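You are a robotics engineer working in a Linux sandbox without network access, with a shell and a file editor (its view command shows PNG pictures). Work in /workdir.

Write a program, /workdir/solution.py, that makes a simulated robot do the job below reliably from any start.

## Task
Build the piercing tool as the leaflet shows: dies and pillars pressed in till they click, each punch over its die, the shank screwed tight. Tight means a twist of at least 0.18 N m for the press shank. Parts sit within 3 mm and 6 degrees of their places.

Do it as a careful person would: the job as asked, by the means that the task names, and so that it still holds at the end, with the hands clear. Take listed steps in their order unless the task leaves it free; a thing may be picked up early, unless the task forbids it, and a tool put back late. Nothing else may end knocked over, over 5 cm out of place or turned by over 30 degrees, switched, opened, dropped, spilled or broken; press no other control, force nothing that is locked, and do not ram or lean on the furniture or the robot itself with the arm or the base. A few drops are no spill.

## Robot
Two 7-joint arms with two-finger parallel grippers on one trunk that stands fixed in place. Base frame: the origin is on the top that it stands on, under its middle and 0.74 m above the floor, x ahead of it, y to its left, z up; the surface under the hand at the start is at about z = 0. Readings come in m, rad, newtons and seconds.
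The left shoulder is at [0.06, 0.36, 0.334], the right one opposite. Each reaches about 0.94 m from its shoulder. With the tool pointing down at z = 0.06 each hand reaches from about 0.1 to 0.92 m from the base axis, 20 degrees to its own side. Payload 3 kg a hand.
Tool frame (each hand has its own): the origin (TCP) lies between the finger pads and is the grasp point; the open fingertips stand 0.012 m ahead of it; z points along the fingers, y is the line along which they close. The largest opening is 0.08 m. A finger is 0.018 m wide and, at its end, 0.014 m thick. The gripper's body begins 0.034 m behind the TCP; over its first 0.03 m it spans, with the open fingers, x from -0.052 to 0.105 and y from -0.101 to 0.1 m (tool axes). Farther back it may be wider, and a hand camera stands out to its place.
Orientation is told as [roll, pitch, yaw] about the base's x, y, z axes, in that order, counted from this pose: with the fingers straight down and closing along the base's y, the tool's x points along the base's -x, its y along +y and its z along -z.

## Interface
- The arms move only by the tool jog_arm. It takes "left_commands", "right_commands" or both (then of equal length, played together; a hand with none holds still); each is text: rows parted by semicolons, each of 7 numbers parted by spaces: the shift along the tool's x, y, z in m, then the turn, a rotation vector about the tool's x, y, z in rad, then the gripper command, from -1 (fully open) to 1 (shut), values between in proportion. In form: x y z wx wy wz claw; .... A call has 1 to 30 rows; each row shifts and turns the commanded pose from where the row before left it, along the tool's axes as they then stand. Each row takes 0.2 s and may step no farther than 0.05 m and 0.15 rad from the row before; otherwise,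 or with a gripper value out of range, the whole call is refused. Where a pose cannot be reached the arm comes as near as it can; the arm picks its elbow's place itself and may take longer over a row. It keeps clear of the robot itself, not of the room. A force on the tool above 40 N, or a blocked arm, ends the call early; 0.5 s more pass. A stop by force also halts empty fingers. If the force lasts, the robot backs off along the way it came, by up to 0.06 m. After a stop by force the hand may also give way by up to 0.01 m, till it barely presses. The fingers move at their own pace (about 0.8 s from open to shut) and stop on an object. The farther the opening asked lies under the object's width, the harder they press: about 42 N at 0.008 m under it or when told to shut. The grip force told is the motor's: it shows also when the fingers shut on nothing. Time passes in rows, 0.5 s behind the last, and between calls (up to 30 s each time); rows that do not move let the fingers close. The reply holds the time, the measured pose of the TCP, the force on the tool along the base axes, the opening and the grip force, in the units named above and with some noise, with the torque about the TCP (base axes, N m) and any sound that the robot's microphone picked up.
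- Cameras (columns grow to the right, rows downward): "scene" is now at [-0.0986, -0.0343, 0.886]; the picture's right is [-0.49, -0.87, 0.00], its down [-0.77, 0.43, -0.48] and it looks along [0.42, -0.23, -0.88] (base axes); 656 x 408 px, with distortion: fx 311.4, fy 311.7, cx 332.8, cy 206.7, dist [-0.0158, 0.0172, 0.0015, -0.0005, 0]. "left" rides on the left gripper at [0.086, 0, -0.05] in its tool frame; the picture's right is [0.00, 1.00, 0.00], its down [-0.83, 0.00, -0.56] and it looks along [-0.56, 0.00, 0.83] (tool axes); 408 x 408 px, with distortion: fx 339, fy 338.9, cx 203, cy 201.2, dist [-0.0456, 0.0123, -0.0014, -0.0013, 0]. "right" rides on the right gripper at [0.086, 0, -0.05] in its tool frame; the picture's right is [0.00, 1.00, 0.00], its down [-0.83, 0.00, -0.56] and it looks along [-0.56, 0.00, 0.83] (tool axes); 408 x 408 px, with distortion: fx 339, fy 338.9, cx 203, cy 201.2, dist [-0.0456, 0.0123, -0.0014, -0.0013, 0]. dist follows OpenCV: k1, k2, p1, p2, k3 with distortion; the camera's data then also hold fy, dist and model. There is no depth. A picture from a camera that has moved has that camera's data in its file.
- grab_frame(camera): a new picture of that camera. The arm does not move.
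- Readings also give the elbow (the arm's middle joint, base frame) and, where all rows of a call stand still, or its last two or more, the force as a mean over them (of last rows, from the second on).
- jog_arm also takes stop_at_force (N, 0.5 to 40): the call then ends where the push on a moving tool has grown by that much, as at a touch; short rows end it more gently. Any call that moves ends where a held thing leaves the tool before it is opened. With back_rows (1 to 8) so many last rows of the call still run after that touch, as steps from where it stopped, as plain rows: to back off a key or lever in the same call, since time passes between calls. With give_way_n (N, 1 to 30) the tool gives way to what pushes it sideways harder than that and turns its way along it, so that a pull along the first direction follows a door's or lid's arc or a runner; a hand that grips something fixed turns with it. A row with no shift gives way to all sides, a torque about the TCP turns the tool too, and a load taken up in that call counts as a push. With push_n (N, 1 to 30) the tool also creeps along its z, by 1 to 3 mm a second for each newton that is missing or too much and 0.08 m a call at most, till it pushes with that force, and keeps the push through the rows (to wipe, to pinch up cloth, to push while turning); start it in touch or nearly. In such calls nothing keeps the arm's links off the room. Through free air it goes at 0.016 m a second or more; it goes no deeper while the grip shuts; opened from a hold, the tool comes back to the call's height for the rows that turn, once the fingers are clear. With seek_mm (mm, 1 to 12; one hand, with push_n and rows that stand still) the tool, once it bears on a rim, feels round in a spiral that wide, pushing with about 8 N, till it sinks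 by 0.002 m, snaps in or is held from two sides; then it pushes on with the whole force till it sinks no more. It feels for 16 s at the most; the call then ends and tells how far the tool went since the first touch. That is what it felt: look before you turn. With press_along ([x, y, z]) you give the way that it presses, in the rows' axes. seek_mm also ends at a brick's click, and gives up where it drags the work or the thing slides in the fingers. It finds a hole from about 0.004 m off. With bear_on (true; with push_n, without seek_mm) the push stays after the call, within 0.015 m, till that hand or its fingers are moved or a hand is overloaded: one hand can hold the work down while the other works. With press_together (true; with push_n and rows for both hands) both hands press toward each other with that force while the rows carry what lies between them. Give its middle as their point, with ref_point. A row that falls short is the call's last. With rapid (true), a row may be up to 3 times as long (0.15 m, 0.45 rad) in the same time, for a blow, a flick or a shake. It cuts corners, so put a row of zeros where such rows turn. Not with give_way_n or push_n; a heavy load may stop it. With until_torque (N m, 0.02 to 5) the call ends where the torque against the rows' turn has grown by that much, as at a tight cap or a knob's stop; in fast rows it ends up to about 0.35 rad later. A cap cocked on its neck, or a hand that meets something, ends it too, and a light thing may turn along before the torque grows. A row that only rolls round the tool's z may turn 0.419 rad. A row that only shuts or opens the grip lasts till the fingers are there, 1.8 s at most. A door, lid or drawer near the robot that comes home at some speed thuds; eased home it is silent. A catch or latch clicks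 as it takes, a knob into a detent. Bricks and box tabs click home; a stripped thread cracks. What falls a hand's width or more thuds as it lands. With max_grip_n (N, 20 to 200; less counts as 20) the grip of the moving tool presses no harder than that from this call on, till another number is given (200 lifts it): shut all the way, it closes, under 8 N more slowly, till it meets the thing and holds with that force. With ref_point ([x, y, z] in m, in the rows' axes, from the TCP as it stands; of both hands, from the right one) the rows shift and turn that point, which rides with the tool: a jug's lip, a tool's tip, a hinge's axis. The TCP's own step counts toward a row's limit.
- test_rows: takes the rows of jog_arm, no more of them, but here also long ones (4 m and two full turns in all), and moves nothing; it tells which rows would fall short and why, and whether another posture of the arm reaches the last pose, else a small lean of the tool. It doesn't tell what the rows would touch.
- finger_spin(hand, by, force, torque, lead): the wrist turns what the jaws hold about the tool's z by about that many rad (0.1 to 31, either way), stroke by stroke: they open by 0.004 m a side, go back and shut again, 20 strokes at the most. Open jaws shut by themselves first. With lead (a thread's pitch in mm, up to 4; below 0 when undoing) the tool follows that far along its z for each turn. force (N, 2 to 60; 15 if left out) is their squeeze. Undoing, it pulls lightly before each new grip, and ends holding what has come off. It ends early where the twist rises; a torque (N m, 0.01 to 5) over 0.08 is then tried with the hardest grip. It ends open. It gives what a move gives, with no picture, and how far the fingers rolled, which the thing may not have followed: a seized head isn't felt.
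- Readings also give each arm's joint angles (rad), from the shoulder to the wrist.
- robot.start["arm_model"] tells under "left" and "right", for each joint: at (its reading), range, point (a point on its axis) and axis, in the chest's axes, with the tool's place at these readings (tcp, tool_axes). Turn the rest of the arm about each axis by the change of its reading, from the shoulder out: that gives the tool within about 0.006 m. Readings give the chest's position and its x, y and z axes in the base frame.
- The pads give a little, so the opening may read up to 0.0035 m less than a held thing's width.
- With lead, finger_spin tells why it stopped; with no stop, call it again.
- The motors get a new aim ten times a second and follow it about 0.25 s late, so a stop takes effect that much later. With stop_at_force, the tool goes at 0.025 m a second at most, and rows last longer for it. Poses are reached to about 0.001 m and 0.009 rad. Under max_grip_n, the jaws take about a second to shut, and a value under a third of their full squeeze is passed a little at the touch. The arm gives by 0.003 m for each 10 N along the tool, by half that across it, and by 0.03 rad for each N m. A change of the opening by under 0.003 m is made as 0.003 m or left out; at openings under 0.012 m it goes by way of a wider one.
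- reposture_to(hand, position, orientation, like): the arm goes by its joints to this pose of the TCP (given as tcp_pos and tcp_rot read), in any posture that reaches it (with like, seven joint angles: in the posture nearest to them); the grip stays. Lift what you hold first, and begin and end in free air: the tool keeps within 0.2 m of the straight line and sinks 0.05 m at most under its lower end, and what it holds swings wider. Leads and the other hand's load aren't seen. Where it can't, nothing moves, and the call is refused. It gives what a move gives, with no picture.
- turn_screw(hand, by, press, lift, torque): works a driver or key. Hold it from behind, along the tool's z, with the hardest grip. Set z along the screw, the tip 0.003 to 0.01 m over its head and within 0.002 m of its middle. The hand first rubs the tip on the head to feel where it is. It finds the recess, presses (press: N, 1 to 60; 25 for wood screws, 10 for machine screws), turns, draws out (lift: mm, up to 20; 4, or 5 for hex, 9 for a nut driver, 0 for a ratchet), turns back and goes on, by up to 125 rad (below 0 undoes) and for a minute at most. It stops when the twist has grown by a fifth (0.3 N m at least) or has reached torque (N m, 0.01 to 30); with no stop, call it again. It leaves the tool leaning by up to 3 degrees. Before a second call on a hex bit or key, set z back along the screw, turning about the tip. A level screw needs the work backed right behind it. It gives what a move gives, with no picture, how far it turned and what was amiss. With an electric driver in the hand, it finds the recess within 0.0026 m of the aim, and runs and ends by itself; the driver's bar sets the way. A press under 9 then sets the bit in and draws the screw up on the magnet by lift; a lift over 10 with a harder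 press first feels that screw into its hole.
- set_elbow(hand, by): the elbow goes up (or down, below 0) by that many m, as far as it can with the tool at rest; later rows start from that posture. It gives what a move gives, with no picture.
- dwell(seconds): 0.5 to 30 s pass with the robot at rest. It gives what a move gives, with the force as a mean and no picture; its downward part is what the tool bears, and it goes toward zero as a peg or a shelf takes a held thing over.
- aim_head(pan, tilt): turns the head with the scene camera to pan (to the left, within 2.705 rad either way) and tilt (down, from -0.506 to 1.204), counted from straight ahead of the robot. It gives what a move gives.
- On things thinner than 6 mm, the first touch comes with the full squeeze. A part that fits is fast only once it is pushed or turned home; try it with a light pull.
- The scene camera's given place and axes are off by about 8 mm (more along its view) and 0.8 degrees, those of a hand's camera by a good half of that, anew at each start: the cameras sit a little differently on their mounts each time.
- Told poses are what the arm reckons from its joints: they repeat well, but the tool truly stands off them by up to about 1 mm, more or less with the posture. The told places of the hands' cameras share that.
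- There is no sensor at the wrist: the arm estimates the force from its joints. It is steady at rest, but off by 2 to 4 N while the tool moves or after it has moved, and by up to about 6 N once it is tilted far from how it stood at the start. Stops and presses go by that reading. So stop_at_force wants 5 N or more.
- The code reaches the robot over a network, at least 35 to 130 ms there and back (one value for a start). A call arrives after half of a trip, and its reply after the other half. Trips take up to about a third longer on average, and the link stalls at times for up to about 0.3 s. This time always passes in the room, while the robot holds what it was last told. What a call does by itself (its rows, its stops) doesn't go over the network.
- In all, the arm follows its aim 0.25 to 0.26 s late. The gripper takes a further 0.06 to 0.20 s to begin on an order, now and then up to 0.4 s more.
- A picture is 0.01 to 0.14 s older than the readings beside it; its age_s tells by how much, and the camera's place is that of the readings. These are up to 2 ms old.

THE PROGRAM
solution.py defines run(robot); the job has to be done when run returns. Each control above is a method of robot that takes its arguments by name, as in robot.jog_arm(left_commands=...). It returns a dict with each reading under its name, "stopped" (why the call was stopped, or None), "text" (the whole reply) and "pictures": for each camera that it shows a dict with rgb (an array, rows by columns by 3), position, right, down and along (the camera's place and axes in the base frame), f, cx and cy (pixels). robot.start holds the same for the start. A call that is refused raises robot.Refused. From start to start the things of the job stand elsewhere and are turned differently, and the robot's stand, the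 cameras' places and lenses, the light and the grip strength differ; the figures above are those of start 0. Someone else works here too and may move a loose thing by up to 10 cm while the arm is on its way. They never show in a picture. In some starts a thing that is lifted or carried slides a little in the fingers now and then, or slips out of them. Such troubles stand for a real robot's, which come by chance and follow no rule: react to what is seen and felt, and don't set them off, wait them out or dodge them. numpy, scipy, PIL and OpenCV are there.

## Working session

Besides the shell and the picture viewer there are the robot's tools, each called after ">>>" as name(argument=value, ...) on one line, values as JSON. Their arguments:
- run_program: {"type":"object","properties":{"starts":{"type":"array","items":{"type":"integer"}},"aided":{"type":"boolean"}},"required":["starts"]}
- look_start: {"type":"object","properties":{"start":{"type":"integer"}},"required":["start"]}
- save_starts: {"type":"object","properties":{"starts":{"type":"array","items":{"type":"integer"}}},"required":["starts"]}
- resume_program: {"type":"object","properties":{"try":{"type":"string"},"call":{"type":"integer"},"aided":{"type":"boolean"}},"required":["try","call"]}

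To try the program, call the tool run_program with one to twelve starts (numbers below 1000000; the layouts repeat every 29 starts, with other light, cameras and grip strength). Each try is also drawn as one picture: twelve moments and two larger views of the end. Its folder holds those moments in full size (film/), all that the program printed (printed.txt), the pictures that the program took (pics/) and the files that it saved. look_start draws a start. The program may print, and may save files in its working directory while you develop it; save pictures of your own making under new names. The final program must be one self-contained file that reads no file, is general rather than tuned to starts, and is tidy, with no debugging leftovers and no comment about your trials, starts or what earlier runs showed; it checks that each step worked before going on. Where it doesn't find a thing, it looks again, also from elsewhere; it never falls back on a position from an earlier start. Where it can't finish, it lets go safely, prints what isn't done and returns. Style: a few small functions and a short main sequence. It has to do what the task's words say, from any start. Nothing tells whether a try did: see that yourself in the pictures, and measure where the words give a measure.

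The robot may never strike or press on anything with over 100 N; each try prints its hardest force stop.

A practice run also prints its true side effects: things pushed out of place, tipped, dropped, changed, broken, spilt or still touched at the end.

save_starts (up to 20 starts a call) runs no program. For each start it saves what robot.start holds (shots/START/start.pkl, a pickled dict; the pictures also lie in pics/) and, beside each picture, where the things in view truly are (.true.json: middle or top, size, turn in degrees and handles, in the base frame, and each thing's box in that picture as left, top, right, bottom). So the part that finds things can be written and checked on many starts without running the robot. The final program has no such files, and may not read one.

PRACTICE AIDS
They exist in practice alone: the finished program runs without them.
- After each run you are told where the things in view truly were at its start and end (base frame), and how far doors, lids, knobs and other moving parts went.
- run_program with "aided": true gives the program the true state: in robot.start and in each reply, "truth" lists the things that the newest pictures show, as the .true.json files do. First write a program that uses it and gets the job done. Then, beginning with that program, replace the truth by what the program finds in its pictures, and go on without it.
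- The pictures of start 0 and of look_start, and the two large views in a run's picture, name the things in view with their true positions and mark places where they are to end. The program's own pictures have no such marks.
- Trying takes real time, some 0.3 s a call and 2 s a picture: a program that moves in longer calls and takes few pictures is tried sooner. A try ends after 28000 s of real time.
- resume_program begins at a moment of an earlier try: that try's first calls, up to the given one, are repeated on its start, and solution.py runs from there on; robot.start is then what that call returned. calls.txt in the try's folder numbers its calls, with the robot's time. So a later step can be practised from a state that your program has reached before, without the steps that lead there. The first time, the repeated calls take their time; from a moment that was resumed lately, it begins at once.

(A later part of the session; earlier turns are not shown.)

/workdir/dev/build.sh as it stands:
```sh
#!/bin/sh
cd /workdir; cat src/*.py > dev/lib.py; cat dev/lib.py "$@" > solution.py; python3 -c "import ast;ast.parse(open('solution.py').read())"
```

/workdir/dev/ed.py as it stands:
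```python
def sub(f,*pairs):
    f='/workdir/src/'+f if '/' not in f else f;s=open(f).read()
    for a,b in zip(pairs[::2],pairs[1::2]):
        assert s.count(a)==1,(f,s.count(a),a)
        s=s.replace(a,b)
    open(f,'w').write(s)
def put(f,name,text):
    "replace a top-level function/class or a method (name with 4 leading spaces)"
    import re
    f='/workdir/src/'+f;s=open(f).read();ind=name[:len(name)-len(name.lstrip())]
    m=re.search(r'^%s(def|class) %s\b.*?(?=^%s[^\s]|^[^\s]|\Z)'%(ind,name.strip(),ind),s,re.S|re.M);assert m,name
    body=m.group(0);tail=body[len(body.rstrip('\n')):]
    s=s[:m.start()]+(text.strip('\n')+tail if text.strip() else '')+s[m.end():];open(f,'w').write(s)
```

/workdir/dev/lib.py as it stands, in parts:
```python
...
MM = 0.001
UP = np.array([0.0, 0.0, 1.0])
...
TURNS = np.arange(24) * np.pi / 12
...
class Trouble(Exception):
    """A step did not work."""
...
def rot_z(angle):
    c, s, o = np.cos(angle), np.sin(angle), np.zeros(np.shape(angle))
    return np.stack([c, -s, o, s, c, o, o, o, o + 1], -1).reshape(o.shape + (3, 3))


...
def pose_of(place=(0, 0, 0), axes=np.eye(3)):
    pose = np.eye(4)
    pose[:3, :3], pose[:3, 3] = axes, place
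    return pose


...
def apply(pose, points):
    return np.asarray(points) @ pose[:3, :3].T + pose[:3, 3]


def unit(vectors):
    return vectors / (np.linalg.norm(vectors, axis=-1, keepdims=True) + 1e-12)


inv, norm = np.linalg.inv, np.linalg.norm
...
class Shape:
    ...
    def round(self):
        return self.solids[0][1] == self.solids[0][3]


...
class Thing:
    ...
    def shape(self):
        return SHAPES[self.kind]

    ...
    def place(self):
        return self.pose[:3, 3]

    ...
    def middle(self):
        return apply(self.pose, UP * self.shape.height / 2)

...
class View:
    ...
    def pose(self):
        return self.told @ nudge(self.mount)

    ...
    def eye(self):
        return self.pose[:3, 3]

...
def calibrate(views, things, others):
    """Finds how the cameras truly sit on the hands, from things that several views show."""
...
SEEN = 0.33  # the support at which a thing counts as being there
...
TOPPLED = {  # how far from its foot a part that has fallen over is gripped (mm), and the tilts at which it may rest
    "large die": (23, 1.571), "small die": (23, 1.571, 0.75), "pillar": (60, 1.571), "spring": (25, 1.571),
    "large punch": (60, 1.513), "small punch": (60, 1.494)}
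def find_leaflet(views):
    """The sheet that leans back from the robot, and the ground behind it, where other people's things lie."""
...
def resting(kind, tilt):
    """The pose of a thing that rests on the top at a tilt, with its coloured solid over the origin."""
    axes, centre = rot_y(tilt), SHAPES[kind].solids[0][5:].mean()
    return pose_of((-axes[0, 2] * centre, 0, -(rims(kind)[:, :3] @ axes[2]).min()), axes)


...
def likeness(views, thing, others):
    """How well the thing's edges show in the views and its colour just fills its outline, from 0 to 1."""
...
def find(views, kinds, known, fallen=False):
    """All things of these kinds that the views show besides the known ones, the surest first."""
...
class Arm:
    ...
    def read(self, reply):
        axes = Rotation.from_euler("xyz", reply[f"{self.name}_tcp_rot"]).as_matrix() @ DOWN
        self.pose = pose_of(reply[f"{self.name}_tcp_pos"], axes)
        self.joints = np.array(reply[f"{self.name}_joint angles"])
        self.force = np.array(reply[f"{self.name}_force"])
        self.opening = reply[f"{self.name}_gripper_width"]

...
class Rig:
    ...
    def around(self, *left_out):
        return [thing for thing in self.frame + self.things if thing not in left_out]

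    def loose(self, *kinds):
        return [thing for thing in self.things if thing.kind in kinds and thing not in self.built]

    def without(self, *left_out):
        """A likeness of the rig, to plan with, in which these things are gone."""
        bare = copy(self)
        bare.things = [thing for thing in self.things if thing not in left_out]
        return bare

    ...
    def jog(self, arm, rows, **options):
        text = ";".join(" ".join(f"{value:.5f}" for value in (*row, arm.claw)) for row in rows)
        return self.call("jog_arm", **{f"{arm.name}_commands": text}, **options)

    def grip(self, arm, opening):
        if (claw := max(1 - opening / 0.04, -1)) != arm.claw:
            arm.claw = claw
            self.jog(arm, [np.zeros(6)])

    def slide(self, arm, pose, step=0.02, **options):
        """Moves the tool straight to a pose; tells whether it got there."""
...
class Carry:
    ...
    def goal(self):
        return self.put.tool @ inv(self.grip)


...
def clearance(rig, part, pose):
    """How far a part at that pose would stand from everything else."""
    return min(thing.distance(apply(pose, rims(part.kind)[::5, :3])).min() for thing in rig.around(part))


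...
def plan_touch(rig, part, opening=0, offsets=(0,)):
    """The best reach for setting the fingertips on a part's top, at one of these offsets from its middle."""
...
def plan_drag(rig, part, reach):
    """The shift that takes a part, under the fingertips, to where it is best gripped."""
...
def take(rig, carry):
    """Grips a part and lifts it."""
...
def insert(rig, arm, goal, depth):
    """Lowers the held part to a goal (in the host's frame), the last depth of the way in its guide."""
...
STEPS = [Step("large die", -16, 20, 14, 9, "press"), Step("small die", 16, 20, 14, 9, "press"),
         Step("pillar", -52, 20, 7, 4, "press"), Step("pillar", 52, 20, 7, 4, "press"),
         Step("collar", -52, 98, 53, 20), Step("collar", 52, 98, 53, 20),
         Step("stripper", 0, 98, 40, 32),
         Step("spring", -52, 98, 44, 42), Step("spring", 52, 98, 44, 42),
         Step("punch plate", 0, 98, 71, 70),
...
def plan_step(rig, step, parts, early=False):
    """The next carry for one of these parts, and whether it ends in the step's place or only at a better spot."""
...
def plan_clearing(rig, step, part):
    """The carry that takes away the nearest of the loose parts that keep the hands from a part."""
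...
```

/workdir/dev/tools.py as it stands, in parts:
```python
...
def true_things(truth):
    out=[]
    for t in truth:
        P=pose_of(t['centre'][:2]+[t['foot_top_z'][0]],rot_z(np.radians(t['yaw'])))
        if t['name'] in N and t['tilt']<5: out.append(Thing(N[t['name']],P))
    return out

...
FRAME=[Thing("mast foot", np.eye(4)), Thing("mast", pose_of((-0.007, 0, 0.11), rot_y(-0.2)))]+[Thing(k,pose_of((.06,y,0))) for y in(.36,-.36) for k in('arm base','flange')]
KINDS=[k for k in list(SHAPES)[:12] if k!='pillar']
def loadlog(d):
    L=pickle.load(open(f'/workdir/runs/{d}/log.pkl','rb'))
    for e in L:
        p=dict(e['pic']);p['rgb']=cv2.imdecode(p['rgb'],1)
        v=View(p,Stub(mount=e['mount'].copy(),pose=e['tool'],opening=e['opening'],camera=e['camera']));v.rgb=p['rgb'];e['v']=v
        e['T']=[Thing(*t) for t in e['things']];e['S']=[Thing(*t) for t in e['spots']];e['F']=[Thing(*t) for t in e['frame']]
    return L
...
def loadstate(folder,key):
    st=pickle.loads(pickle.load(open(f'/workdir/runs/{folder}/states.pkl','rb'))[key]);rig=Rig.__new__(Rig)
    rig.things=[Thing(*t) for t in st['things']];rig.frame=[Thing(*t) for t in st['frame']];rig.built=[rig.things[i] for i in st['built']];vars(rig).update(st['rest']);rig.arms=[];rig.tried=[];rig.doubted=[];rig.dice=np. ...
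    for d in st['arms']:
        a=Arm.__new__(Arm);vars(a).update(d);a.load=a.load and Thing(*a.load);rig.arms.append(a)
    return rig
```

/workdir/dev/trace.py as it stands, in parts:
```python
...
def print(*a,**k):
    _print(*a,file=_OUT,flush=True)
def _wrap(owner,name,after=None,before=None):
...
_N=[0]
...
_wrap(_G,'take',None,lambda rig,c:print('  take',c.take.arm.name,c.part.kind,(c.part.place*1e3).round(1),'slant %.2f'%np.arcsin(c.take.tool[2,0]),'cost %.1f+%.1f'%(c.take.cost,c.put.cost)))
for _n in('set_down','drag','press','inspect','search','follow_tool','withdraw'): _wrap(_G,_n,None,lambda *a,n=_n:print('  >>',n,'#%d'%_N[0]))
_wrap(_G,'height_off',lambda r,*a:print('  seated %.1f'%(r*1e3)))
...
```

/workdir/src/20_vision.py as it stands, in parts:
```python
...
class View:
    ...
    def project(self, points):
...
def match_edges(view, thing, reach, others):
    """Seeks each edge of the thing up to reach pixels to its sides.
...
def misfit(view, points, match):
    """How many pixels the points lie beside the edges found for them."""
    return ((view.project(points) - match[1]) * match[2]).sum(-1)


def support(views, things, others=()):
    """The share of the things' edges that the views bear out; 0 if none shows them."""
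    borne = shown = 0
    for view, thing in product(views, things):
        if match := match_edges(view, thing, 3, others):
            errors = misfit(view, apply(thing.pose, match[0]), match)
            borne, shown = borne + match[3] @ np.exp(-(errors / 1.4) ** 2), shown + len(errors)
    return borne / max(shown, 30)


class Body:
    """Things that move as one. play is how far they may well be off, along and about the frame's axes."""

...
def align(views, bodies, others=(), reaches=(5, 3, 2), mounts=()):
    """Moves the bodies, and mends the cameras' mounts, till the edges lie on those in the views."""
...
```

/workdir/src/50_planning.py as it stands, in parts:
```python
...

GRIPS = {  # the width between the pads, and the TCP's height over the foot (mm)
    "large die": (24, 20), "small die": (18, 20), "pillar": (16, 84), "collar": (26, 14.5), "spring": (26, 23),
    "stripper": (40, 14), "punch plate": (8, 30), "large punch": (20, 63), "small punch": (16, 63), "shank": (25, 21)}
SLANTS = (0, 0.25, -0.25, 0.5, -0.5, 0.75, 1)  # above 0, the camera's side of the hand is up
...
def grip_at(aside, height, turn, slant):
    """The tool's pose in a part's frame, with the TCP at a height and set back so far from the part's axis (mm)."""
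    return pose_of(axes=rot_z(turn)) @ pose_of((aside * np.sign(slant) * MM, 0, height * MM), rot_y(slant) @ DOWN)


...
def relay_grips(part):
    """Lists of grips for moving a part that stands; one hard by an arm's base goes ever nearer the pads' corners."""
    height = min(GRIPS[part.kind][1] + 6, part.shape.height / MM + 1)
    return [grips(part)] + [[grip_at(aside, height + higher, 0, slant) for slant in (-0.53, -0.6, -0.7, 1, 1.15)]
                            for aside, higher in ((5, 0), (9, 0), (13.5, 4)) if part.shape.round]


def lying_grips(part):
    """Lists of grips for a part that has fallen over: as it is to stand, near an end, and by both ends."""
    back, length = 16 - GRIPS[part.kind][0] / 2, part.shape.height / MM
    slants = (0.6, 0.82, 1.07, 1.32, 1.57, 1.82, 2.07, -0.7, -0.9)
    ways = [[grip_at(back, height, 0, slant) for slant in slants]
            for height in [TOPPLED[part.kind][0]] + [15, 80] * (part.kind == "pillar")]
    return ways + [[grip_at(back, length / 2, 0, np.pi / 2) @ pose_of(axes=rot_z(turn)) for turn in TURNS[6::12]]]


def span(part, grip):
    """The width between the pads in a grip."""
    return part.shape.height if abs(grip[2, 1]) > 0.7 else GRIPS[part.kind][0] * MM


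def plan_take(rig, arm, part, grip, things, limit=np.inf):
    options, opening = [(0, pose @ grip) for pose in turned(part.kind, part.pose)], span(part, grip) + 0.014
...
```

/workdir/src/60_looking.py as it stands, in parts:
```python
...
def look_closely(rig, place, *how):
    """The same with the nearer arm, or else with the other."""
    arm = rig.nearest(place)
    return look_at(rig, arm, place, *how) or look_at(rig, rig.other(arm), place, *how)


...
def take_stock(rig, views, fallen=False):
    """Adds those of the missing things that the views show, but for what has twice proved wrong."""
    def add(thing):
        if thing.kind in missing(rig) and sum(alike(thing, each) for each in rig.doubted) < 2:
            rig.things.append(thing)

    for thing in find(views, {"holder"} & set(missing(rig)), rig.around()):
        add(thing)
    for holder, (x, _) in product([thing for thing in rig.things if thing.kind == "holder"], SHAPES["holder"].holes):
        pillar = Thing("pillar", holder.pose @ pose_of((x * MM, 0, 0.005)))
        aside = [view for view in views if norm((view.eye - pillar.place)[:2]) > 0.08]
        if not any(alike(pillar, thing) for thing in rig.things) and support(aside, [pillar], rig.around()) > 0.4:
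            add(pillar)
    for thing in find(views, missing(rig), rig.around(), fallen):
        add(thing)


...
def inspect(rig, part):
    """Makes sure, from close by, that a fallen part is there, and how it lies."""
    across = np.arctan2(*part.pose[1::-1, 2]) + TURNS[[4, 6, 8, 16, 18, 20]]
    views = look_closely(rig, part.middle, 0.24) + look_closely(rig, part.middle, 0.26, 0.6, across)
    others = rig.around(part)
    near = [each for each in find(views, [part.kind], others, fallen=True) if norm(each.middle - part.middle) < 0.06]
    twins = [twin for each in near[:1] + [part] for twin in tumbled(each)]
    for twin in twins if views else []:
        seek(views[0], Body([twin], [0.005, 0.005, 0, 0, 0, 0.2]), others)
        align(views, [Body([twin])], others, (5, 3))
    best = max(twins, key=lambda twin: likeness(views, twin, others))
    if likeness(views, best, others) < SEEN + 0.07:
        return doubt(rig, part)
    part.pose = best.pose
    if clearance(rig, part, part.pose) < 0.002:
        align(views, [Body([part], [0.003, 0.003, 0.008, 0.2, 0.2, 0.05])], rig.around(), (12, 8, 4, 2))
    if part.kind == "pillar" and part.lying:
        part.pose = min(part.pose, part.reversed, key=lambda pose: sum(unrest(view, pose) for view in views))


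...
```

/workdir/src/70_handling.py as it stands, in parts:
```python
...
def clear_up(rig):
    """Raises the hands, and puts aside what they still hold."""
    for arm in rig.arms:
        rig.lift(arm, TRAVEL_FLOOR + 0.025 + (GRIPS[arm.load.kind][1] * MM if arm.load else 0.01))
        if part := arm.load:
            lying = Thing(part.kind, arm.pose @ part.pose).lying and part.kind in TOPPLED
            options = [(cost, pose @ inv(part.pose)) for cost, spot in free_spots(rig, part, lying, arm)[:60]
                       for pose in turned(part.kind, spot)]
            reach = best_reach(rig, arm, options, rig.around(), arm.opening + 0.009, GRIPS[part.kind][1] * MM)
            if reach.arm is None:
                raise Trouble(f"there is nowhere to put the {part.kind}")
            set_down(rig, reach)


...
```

View /workdir/tmp/o.png

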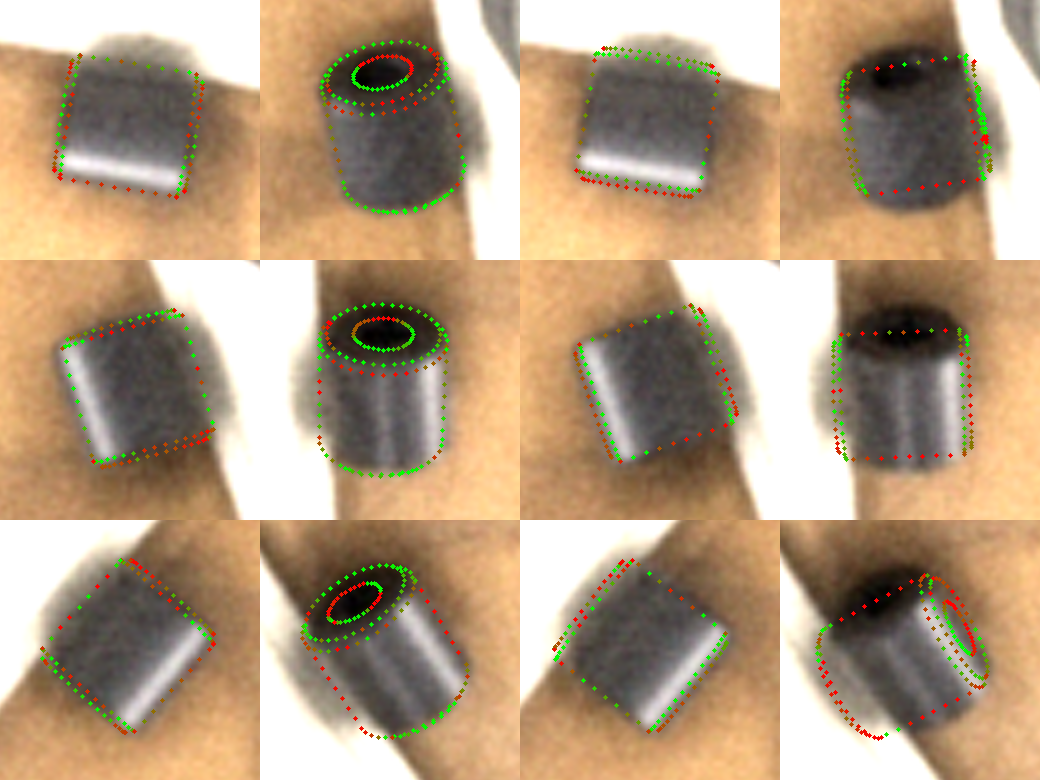

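```bash
cd /workdir/dev && python3 - <<'E'
from ed import *
put('20_vision.py','support','''
def support(views, things, others=()):
    """The share of the things' edges, by their length in the pictures, that the views bear out."""
    borne = shown = 0
    for view, thing in product(views, things):
        if match := match_edges(view, thing, 3, others):
            points = apply(thing.pose, match[0])
            pixels, errors = view.project(points), misfit(view, points, match)
            weights = 1 / np.maximum(1 - cdist(pixels, pixels) / 2.5, 0).sum(1)
            borne, shown = borne + (weights * match[3]) @ np.exp(-(errors / 1.4) ** 2), shown + weights.sum()
    return borne / max(shown, 15)
''')
sub('60_looking.py','''    if clearance(rig, part, part.pose) < 0.002:
        align(views, [Body([part], [0.003, 0.003, 0.008, 0.2, 0.2, 0.05])], rig.around(), (12, 8, 4, 2))
''','''    if clearance(rig, part, part.pose) < 0.002:
        align(views, [Body([best], [0.003, 0.003, 0.008, 0.2, 0.2, 0.05])], others, (12, 8, 4, 2))
        if likeness(views, best, others) > likeness(views, part, others) + 0.08:
            part.pose = best.pose
''','TURNS[[4, 6, 8, 16, 18, 20]]','TURNS[[3, 4, 8, 9, 15, 16, 20, 21]]')
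E
cd /workdir; sh dev/build.sh dev/trace.py; python3 tmp/d8.py | head -6; python3 tmp/d7.py 030_start2 030_start11 024_start5 023_start3 023_start10 | cut -c1-150; cat dev/test_find.py dev/test_fallen.py; cat dev/bench_spot.sh
```

```text
[48, 49] 50 0.49 [np.float64(0.46), np.float64(0.61)] [92, 141] 0.55 [427.3  24.5   9. ] 51.0
[48, 49] 140 0.39 [np.float64(0.56), np.float64(0.48)] [92, 125] 0.52 [427.8  24.3   9. ] 141.0
[55, 56] 50 0.50 [np.float64(0.57), np.float64(0.66)] [92, 142] 0.62 [427.3  23.6   9. ] 46.0
[55, 56] 140 0.39 [np.float64(0.54), np.float64(0.41)] [92, 88] 0.48 [427.7  24.3   9. ] 139.0
[43, 44] 50 0.50 [np.float64(0.45), np.float64(0.51)] [92, 142] 0.48 [426.9  24.    9. ] 48.0
[43, 44] 140 0.35 [np.float64(0.58), np.float64(0.35)] [92, 143] 0.45 [427.9  23.9   9. ] 142.0
030_start2 [43, 44] small die kept [427.  24.   9.] [427.4  23.3   9. ] hd -135 tilt 90 lk 0.55 | true ([0.426, 0.025, 0.009], 140.0, 90) 7s
030_start2 [45, 46] small die kept [427.  24.   9.] [427.7  24.2   9. ] hd -126 tilt 90 lk 0.55 | true ([0.426, 0.025, 0.009], 140.0, 90) 7s
030_start2 [48, 49] small die kept [428.  24.   9.] [427.6  24.4   9. ] hd -129 tilt 90 lk 0.56 | true ([0.426, 0.025, 0.009], 140.0, 90) 8s
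030_start2 [51, 52] small die kept [428.  24.   9.] [427.4  23.9   9. ] hd 49 tilt 90 lk 0.54 | true ([0.426, 0.025, 0.009], 140.0, 90) 6s
030_start2 [55, 56] small die kept [428.  24.   9.] [430.9  22.5   9. ] hd -40 tilt 90 lk 0.59 | true ([0.426, 0.025, 0.009], 140.0, 90) 7s
030_start11 [68, 69] spring kept [ 100. -228.   13.] [  99.1 -228.    13. ] hd 38 tilt 90 lk 0.84 | true ([0.099, -0.228, 0.013], -52.0, 90) 2s
024_start5 [80, 81] small punch kept [524. 553.   6.] [523.1 553.6   6.4] hd -116 tilt 86 lk 0.60 | true ([0.523, 0.554, 0.006], 152.0, 86) 2s
023_start3 [36, 37] small die kept [398. 443.   9.] [398.5 444.2   9. ] hd -141 tilt 90 lk 0.66 | true ([0.399, 0.444, 0.009], 131.0, 90) 6s
023_start3 [84, 85] pillar kept [564. 199.   8.] [568.1 198.8   8. ] hd 149 tilt 90 lk 0.46 | true ([0.507, 0.358, 0.032], 141.0, 90) 0s
023_start3 [113, 114] pillar DOUBT [500. 173.   8.] [500. 173.   8.] hd -125 tilt 90 lk 0.33 | true ([0.507, 0.358, 0.032], 141.0, 90) 0s
023_start3 [165, 166] pillar DOUBT [485. 153.   8.] [485.2 153.3   8. ] hd -124 tilt 90 lk 0.24 | true ([0.507, 0.358, 0.032], 141.0, 90) 0s
023_start3 [205, 206] pillar DOUBT [474. 140.   8.] [473.8 140.3   8. ] hd 54 tilt 90 lk 0.12 | true ([0.507, 0.358, 0.032], 141.0, 90) 0s
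023_start3 [211, 212] pillar DOUBT [474. 140.   8.] [473.8 140.3   8. ] hd 54 tilt 90 lk 0.13 | true ([0.507, 0.358, 0.032], 141.0, 90) 0s
023_start3 [213, 214] pillar DOUBT [474. 140.   8.] [473.8 140.3   8. ] hd 54 tilt 90 lk 0.14 | true ([0.507, 0.358, 0.032], 141.0, 90) 1s
023_start10 [21, 22] large die kept [226.  22.  12.] [226.4  21.9  12. ] hd 48 tilt 90 lk 0.66 | true ([0.226, 0.022, 0.012], -43.0, 90) 3s
023_start10 [40, 41] small die kept [84. 68.  9.] [84.1 67.6  9. ] hd -104 tilt 90 lk 0.63 | true ([0.084, 0.067, 0.009], -14.0, 90) 5s
023_start10 [71, 72] pillar DOUBT [178. 377.   8.] [178.1 376.6   8. ] hd 179 tilt 90 lk 0.00 | true ([0.197, 0.374, 0.008], 89.0, 90) 0s
from tools import *
def load(d):
    if d.isdigit(): V,M,tr=survey(int(d));return V,true_things(tr)
    L=loadlog(d);L=[e for e in L[:12] if not e['things']];M={'left':np.zeros(6),'right':np.zeros(6)};T={}
    for e in L:
        e['v'].mount=M[e['h']]
        for t in true_things(e['truth'] or []): T[t.kind,*(t.place*100).round()]=t
    return [e['v'] for e in L],list(T.values())
if __name__=='__main__':
  for s in sys.argv[1:]:
    t0=time.time();V,T=load(s);F=FRAME+find_leaflet(V)
    calibrate(V,find(V,["shoe","punch plate","holder"],F),F)
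    out=[];bad=[];found=find(V,KINDS,F)
    for t in found:
        d=min([norm((t.place-u.place)[:2])+(not t.shape.round and t.kind!='stripper' and t.pose[:3,0]@u.pose[:3,0]<0)*.1 for u in T if u.kind==t.kind]+[9])
        (out if d<.005 or t.kind=='holder' else bad).append('%s %.2f'%(t.kind,t.score))
    H=[t for t in found if t.kind=='holder'][:1];P=[]
    for h in H: P=[round(float(support(V,[Thing('pillar',h.pose@pose_of((x*MM,0,.005)))],F+found)),2) for x,_ in h.shape.holes]
    print(s,len(out),*out[-4:],'| BAD',*bad,'| pil',P,'%.0fs'%(time.time()-t0),flush=True)
from tools import *
import re
ims=[]
for d in sys.argv[1:]:
    L=loadlog(d);txt=open(f'/workdir/runs/{d}/trace.txt').read();fallen=[]
    for k,p,n in re.findall(r'DROP (.*?) \[(.*?)\] view (\d+)',txt):
        p=np.array(p.split(),float)/1e3;e=L[int(n)+1];v=e['v'];drops=[np.array(q.split(),float)/1e3 for q in re.findall(r'DROP .*? \[(.*?)\]',txt)]
        known=e['F']+[t for t in e['T'] if min(norm(t.place-q) for q in drops)>.002]+fallen
        t0=time.time();got=find([v],[k],known,True);o=''
        for s,t,_ in sorted(find.all,key=lambda x:-x[0])[:4]:
            c=[x for x in e['truth'] if N.get(x['name'])==k] or [dict(centre=[9,9,9],tilt=0)];x=min(c,key=lambda x:norm(np.array(x['centre'])-t.middle))
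            o+=' | %.2f %s/%d e%.0f h%.0f'%(s,'L' if t.lying else 'U',x['tilt'],norm(np.array(x['centre'])-t.middle)*1e3,np.degrees(np.arctan2(t.pose[1,2],t.pose[0,2])))
        print(d[9:],'%-11s %.1fs'%(k,time.time()-t0),o)
        fallen+=got[:1]
        if got and got[0].lying: ims.append(crop(v,overlay(v,got[:1],3),got[0].middle,130))
save('/workdir/tmp/o.png',ims,6)
cd /workdir; cat src/*.py > dev/lib.py; export OMP_NUM_THREADS=1 OPENBLAS_NUM_THREADS=1
python3 dev/bench_spot.py 0 & python3 dev/bench_spot.py 1; wait
python3 - <<'E'
import pickle,numpy as np
a,b=[pickle.load(open(f'/workdir/tmp/bs{i}.pkl','rb')) for i in(0,1)]
for k in sorted(set(a[0])|set(b[0])):
    p=sorted(a[0].get(k,[])+b[0].get(k,[]));n=sorted(a[1].get(k,[])+b[1].get(k,[]))
    print('%-17s n%3d pos'%(k,len(p)),*['%.2f(%s)'%x for x in p[:2]],'med %.2f'%p[len(p)//2][0],'| neg med %.2f'%n[len(n)//2][0],*['%.2f(%s)'%x for x in n[-2:]])
E
```

```bash
cd /workdir; cat > dev/test_find.py <<'E'
"survey views of logged runs: weakest true finds, false finds, pillar supports"
from tools import *
import os
def old_support(views, things, others=()):
    borne = shown = 0
    for view, thing in product(views, things):
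        if match := match_edges(view, thing, 3, others):
            errors = misfit(view, apply(thing.pose, match[0]), match)
            borne, shown = borne + match[3] @ np.exp(-(errors / 1.4) ** 2), shown + len(errors)
    return borne / max(shown, 30)
if os.environ.get('OLD'): lib.support=support=old_support
def load(d):
    L=loadlog(d);L=[e for e in L[:12] if not e['things']];M={'left':np.zeros(6),'right':np.zeros(6)};T={}
    for e in L:
        e['v'].mount=M[e['h']]
        for t in true_things(e['truth'] or []): T[t.kind,*(t.place*100).round()]=t
    return [e['v'] for e in L],list(T.values())
if __name__=='__main__':
  for s in sys.argv[1:]:
    t0=time.time();V,T=load(s);F=FRAME+find_leaflet(V)
    calibrate(V,find(V,["shoe","punch plate","holder"],F),F);align(V,[Body([F[-2]],[.015,.015,0,0,0,.04])],reaches=(16,10,6,3))
    out=[];bad=[];H=find(V,['holder'],F)[:1];P=[]
    for h in H:
        for x,_ in h.shape.holes:
            p=Thing('pillar',h.pose@pose_of((x*MM,0,.005)));P.append(round(float(support([v for v in V if norm((v.eye-p.place)[:2])>.08],[p],F+H)),2))
            if P[-1]>.4: H=H+[p]
    found=find(V,[k for k in KINDS if k!='holder'],F+H)
    for t in found:
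        d=min([norm((t.place-u.place)[:2])+(not t.shape.round and t.kind!='stripper' and t.pose[:3,0]@u.pose[:3,0]<0)*.1 for u in T if u.kind==t.kind]+[9])
        (out if d<.005 else bad).append('%s %.2f'%(t.kind,likeness(V,t,F+H)))
    print(s[:3]+s[9:],len(out),*out[-3:],'| BAD',*bad,'| pil',P,'%.0fs'%(time.time()-t0),flush=True)
E
export OMP_NUM_THREADS=1 OPENBLAS_NUM_THREADS=1; cd dev; R="030_start6 030_start2 030_start11 030_start25 029_start3 029_start12 024_start5 024_start10 020_start28 020_start13 020_start47 018_start37 018_start52 019_start27"; (OLD=1 python3 test_find.py $R > ../tmp/p1.txt 2>&1 & python3 test_find.py $R > ../tmp/p2.txt 2>&1; wait); cat ../tmp/p1.txt; echo; cat ../tmp/p2.txt
```

```text
0306 12 collar 0.69 collar 0.68 shank 0.60 | BAD | pil [0.69, 0.66, 0.17, 0.07] 31s
0302 12 shank 0.62 collar 0.62 large punch 0.56 | BAD | pil [0.51, 0.62, 0.12, 0.03] 29s
03011 12 collar 0.73 small punch 0.71 shank 0.63 | BAD | pil [0.63, 0.61, 0.19, 0.08] 21s
03025 12 large punch 0.66 shank 0.60 collar 0.58 | BAD | pil [0.65, 0.7, 0.1, 0.02] 22s
0293 12 shank 0.71 collar 0.66 large punch 0.65 | BAD | pil [0.51, 0.67, 0.12, 0.06] 31s
02912 12 collar 0.69 collar 0.66 shank 0.60 | BAD | pil [0.57, 0.6, 0.11, 0.02] 23s
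0245 12 large die 0.70 collar 0.68 shank 0.65 | BAD | pil [0.78, 0.78, 0.15, 0.07] 26s
02410 12 small punch 0.58 shank 0.57 large punch 0.50 | BAD | pil [0.53, 0.57, 0.09, 0.02] 29s
02028 12 collar 0.71 collar 0.69 shank 0.69 | BAD | pil [0.54, 0.73, 0.13, 0.02] 25s
02013 12 shank 0.66 large punch 0.61 small punch 0.54 | BAD | pil [0.51, 0.58, 0.12, 0.06] 43s
02047 12 shank 0.68 large punch 0.64 collar 0.63 | BAD | pil [0.49, 0.71, 0.14, 0.07] 32s
01837 12 large punch 0.70 shank 0.66 collar 0.64 | BAD | pil [0.67, 0.64, 0.18, 0.05] 34s
01852 12 collar 0.70 shank 0.66 large punch 0.51 | BAD shank 0.37 | pil [0.61, 0.62, 0.13, 0.03] 40s
01927 12 collar 0.70 collar 0.68 shank 0.63 | BAD | pil [0.6, 0.55, 0.16, 0.07] 23s

0306 12 collar 0.69 collar 0.68 shank 0.61 | BAD | pil [0.69, 0.66, 0.17, 0.06] 31s
0302 12 collar 0.63 collar 0.61 large punch 0.57 | BAD | pil [0.52, 0.59, 0.14, 0.03] 30s
03011 12 small punch 0.73 collar 0.70 shank 0.65 | BAD | pil [0.62, 0.63, 0.2, 0.07] 22s
03025 12 large punch 0.64 shank 0.61 collar 0.57 | BAD | pil [0.68, 0.7, 0.12, 0.02] 22s
0293 12 collar 0.70 large punch 0.65 collar 0.63 | BAD | pil [0.59, 0.66, 0.13, 0.05] 32s
02912 12 collar 0.68 collar 0.66 shank 0.63 | BAD | pil [0.58, 0.59, 0.13, 0.02] 23s
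0245 12 collar 0.70 collar 0.67 shank 0.65 | BAD | pil [0.75, 0.76, 0.16, 0.06] 30s
02410 12 shank 0.58 collar 0.57 large punch 0.53 | BAD | pil [0.53, 0.56, 0.11, 0.02] 32s
02028 12 collar 0.71 shank 0.70 collar 0.69 | BAD | pil [0.72, 0.68, 0.14, 0.02] 29s
02013 12 collar 0.67 large punch 0.57 small punch 0.57 | BAD | pil [0.5, 0.55, 0.13, 0.05] 47s
02047 12 collar 0.69 collar 0.62 large punch 0.60 | BAD | pil [0.49, 0.65, 0.14, 0.06] 31s
01837 12 large punch 0.71 shank 0.68 collar 0.64 | BAD | pil [0.66, 0.66, 0.19, 0.07] 37s
01852 12 shank 0.69 collar 0.67 large punch 0.50 | BAD shank 0.37 | pil [0.62, 0.59, 0.15, 0.03] 39s
01927 12 collar 0.69 collar 0.68 shank 0.63 | BAD | pil [0.59, 0.57, 0.17, 0.06] 22s
```

```bash
cd /workdir/dev && python3 - <<'E'
from ed import *
sub('60_looking.py','''    across = np.arctan2(*part.pose[1::-1, 2]) + TURNS[[3, 4, 8, 9, 15, 16, 20, 21]]
    views = look_closely(rig, part.middle, 0.24) + look_closely(rig, part.middle, 0.26, 0.6, across)
    others = rig.around(part)
''','''    views, others = look_closely(rig, part.middle, 0.24), rig.around(part)
    for sides in TURNS[[3, 4, 15, 16]], TURNS[[8, 9, 20, 21]]:
        views += look_closely(rig, part.middle, 0.26, 0.6, np.arctan2(*part.pose[1::-1, 2]) + sides)
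''','rig.around()) > 0.4:','rig.around()) > SEEN:')
E
cat > exp_inject.py <<'E'
_DONE=set();_SHARE=float(globals().get('_SHARE',.5))
def _let_fall(rig,arm,way,tilt):
    dice=np.random.default_rng(_N[0]);up=arm.aim;print('DROP',arm.load.kind,(arm.pose@arm.load.pose)[:3,3].round(3),'way',np.round(way,3))
    row=np.r_[way@arm.aim[:3,:3],0,tilt,0];rig.jog(arm,[row]);arm.claw=-1
    load,arm.load=arm.load,None;rig.jog(arm,[row]*2+[row*[1,1,1,0,0,0]]);arm.aim=arm.pose;rig.slide(arm,pose_of(arm.pose[:3,3]+UP*.01,up[:3,:3]));arm.load=load;rig.grip(arm,0)
def _roll(rig):
    return np.random.default_rng([len(rig.built),int(rig.built[0].place[0]*1e6)]).uniform(size=4)
def _drop1(r,rig,carry):
    u=_roll(rig);arm=carry.take.arm
    if len(rig.built) in _DONE or u[0]<_SHARE: return
    _DONE.add(len(rig.built));_let_fall(rig,arm,unit(carry.put.tool[:3,3]*[1,1,0]-arm.pose[:3,3]*[1,1,0])*.02*u[1],(-1 if arm.aim[2,0]<.3 else 1)*.06*u[2])
def _drop2(rig,arm,goal,depth):
    u=_roll(rig)
    if len(rig.built) in _DONE: return
    _DONE.add(len(rig.built));d=unit((_FROM[0]-arm.pose[:3,3])*[1,1,0]);back=.12*u[1]**1.5
    rig.slide(arm,pose_of(d*back+UP*.01)@arm.aim,stop_at_force=10);_let_fall(rig,arm,-d*back/4,(-1 if arm.aim[2,0]<.3 else 1)*.02*u[2])
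_FROM=[0]
_wrap(_G,'take',_drop1,lambda rig,c:_FROM.__setitem__(0,c.part.place.copy()));_wrap(_G,'insert',None,_drop2)
_FAILS=[0];_search=search
def search(rig,kind):
    if _FAILS[0]>=2: raise Trouble('given up')
    _FAILS[0]+=1;_search(rig,kind);_FAILS[0]=0
E
cd /workdir; sed -i "s/for _n in('set_down',/for _n in('screw_again','plan_clearing','set_down',/" dev/trace.py; sh dev/build.sh dev/trace.py; python3 - <<'E'
import sys;sys.path.insert(0,'/workdir/dev')
from tools import *
FL=FRAME[3::2]
def rep(c): print(c.cost, c.part and (c.part.kind,c.take.arm.name,c.take.cost,'y.z',c.grip[2,1].round(1),'tilt',np.arccos(-c.take.tool[2,2]).round(2),c.goal[:3,3],c.goal[2,2].round(1)))
rig=loadstate('030_start11','T426');rig.frame+=FL;t0=time.time();S=rig.loose('spring')
rep(plan_step(rig.without(*rig.loose('small punch')),STEPS[8],S)[0]);print(time.time()-t0)
p=rig.loose('small punch')[0];p.pose=pose_of((0,0,0),rot_z(np.radians(-24)))@resting('small punch',1.494);p.pose[:2,3]+=np.array([.081,-.192])-p.middle[:2]
rep(plan_step(rig,STEPS[8],S)[0]);rep(plan_clearing(rig,STEPS[8],S[0]));print(time.time()-t0)
r=plan_touch(rig,S[0],0,[0]);print(r.cost,r.arm.name,r.tool,plan_drag(rig,S[0],r),time.time()-t0)
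E
```

```text
10.969450625199448 ('spring', 'right', np.float64(7.383725690703109), 'y.z', np.float64(0.0), 'tilt', np.float64(0.87), array([ 0.44 , -0.506,  0.013]), np.float64(0.0))
13.205241203308105
inf None
inf None
55.869441986083984
8.170004414085998 left [[ 0.2271  0.9659 -0.1241  0.0993]
 [ 0.8477 -0.2588 -0.4631 -0.2275]
 [-0.4794  0.     -0.8776  0.0394]
 [ 0.      0.      0.      1.    ]] [0.0866 0.05   0.    ] 60.037983655929565
```

```bash
cd /workdir/dev && grep -n "GRIPS" ../src/*.py | cut -c1-170; python3 - <<'E'
from ed import *
import re
sub('50_planning.py','''GRIPS = {  # the width between the pads, and the TCP's height over the foot (mm)
    "large die": (24, 20), "small die": (18, 20), "pillar": (16, 84), "collar": (26, 14.5), "spring": (26, 23),
    "stripper": (40, 14), "punch plate": (8, 30), "large punch": (20, 63), "small punch": (16, 63), "shank": (25, 21)}''',
'''GRIPS = {  # the TCP's height over a part's foot (mm)
    "large die": 20, "small die": 20, "pillar": 84, "collar": 14.5, "stripper": 14, "spring": 23,
    "punch plate": 30, "large punch": 63, "small punch": 63, "shank": 21}''')
put('50_planning.py','lying_grips','''
def lying_grips(part):
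    """Lists of grips for a part that has fallen over: as it is to stand, near either end, and by both ends."""
    def grip(height, slant):
        return grip_at(15 - apply(rest, UP * height * MM)[2] / MM, height, 0, slant)

    rest, length = resting(part.kind, TOPPLED[part.kind][1]), part.shape.height / MM
    ways = [[grip(height, slant) for slant in (0.6, 0.82, 1.07, 1.32, 1.57, 1.82, 2.07, -0.7, -0.9)]
            for height in [TOPPLED[part.kind][0]] + [20] * (length > 50) + [80] * (length > 90)]
    return ways + [[grip(length / 2, np.pi / 2) @ pose_of(axes=rot_z(turn)) for turn in TURNS[6::12]]]
''')
put('50_planning.py','span','''
def span(part, grip):
    """The width between the pads in a grip."""
    solid = min(part.shape.solids, key=lambda solid: max(solid[5] - grip[2, 3], grip[2, 3] - solid[6]))
    return part.shape.height if abs(grip[2, 1]) > 0.7 else 2 * solid[2]
''')
for f in('50_planning.py','70_handling.py'):
    s=open('../src/'+f).read();s=re.sub(r'GRIPS\[([\w.]+)\]\[1\]',r'GRIPS[\1]',s);open('../src/'+f,'w').write(s)
sub('70_handling.py','rig.around(), arm.opening + 0.009,','rig.around(), arm.opening + 0.01,')
E
cd /workdir; sh dev/build.sh dev/trace.py; python3 - <<'E'
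import sys;sys.path.insert(0,'/workdir/dev')
from tools import *
FL=FRAME[3::2]
for k in GRIPS:
    t=Thing(k,np.eye(4));print(k,{round(span(t,g)*1e3) for w in relay_grips(t) for g in w},k in TOPPLED and [round(span(t,w[0])*1e3) for w in lying_grips(t)])
def rep(c): print(c.cost, c.part and (c.part.kind,c.take.arm.name,c.take.cost,'y.z',c.grip[2,1].round(1),c.grip[2,3],'tilt',np.arccos(-c.take.tool[2,2]).round(2),c.goal[:3,3],c.goal[2,2].round(1)))
rig=loadstate('030_start11','T426');rig.frame+=FL;t0=time.time();S=rig.loose('spring')
p=rig.loose('small punch')[0];p.pose=pose_of((0,0,0),rot_z(np.radians(-24)))@resting('small punch',1.494);p.pose[:2,3]+=np.array([.081,-.192])-p.middle[:2]
rep(plan_clearing(rig,STEPS[8],S[0]));print(time.time()-t0)
E
```

```text
../src/50_planning.py:3:GRIPS = {  # the width between the pads, and the TCP's height over the foot (mm)
../src/50_planning.py:79:    return [grip_at(0, GRIPS[part.kind][1] + 6 * abs(slant), turn, slant) for slant in slants for turn in turns]
../src/50_planning.py:84:    height = min(GRIPS[part.kind][1] + 6, part.shape.height / MM + 1)
../src/50_planning.py:91:    back, length = 16 - GRIPS[part.kind][0] / 2, part.shape.height / MM
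../src/50_planning.py:100:    return part.shape.height if abs(grip[2, 1]) > 0.7 else GRIPS[part.kind][0] * MM
../src/50_planning.py:105:    return best_reach(rig, arm, options, things, opening, GRIPS[part.kind][1] * MM, limit) if opening < 0.08 else Reach()
../src/50_planning.py:118:    best, hang, things = Carry(), GRIPS[part.kind][1] * MM, rig.around(part)
../src/60_looking.py:136:    for part in rig.loose(*set(GRIPS) - {"pillar"}):
../src/70_handling.py:152:        rig.lift(arm, TRAVEL_FLOOR + 0.025 + (GRIPS[arm.load.kind][1] * MM if arm.load else 0.01))
../src/70_handling.py:157:            reach = best_reach(rig, arm, options, rig.around(), arm.opening + 0.009, GRIPS[part.kind][1] * MM)
../src/80_job.py:43:    near = [each for each in rig.loose(*GRIPS) if each is not part and each.distance(part.middle) < each.top + 0.04]Traceback (most recent call last):
  File "<stdin>", line 5, in <module>
  File "/workdir/dev/lib.py", line 1011, in lying_grips
    for height in [TOPPLED[part.kind][0]] + [20] * (length > 50) + [80] * (length > 90)]
                                            ~~~~~^~~~~~~~~~~~~~~
TypeError: can't multiply sequence by non-int of type 'numpy.bool'
```

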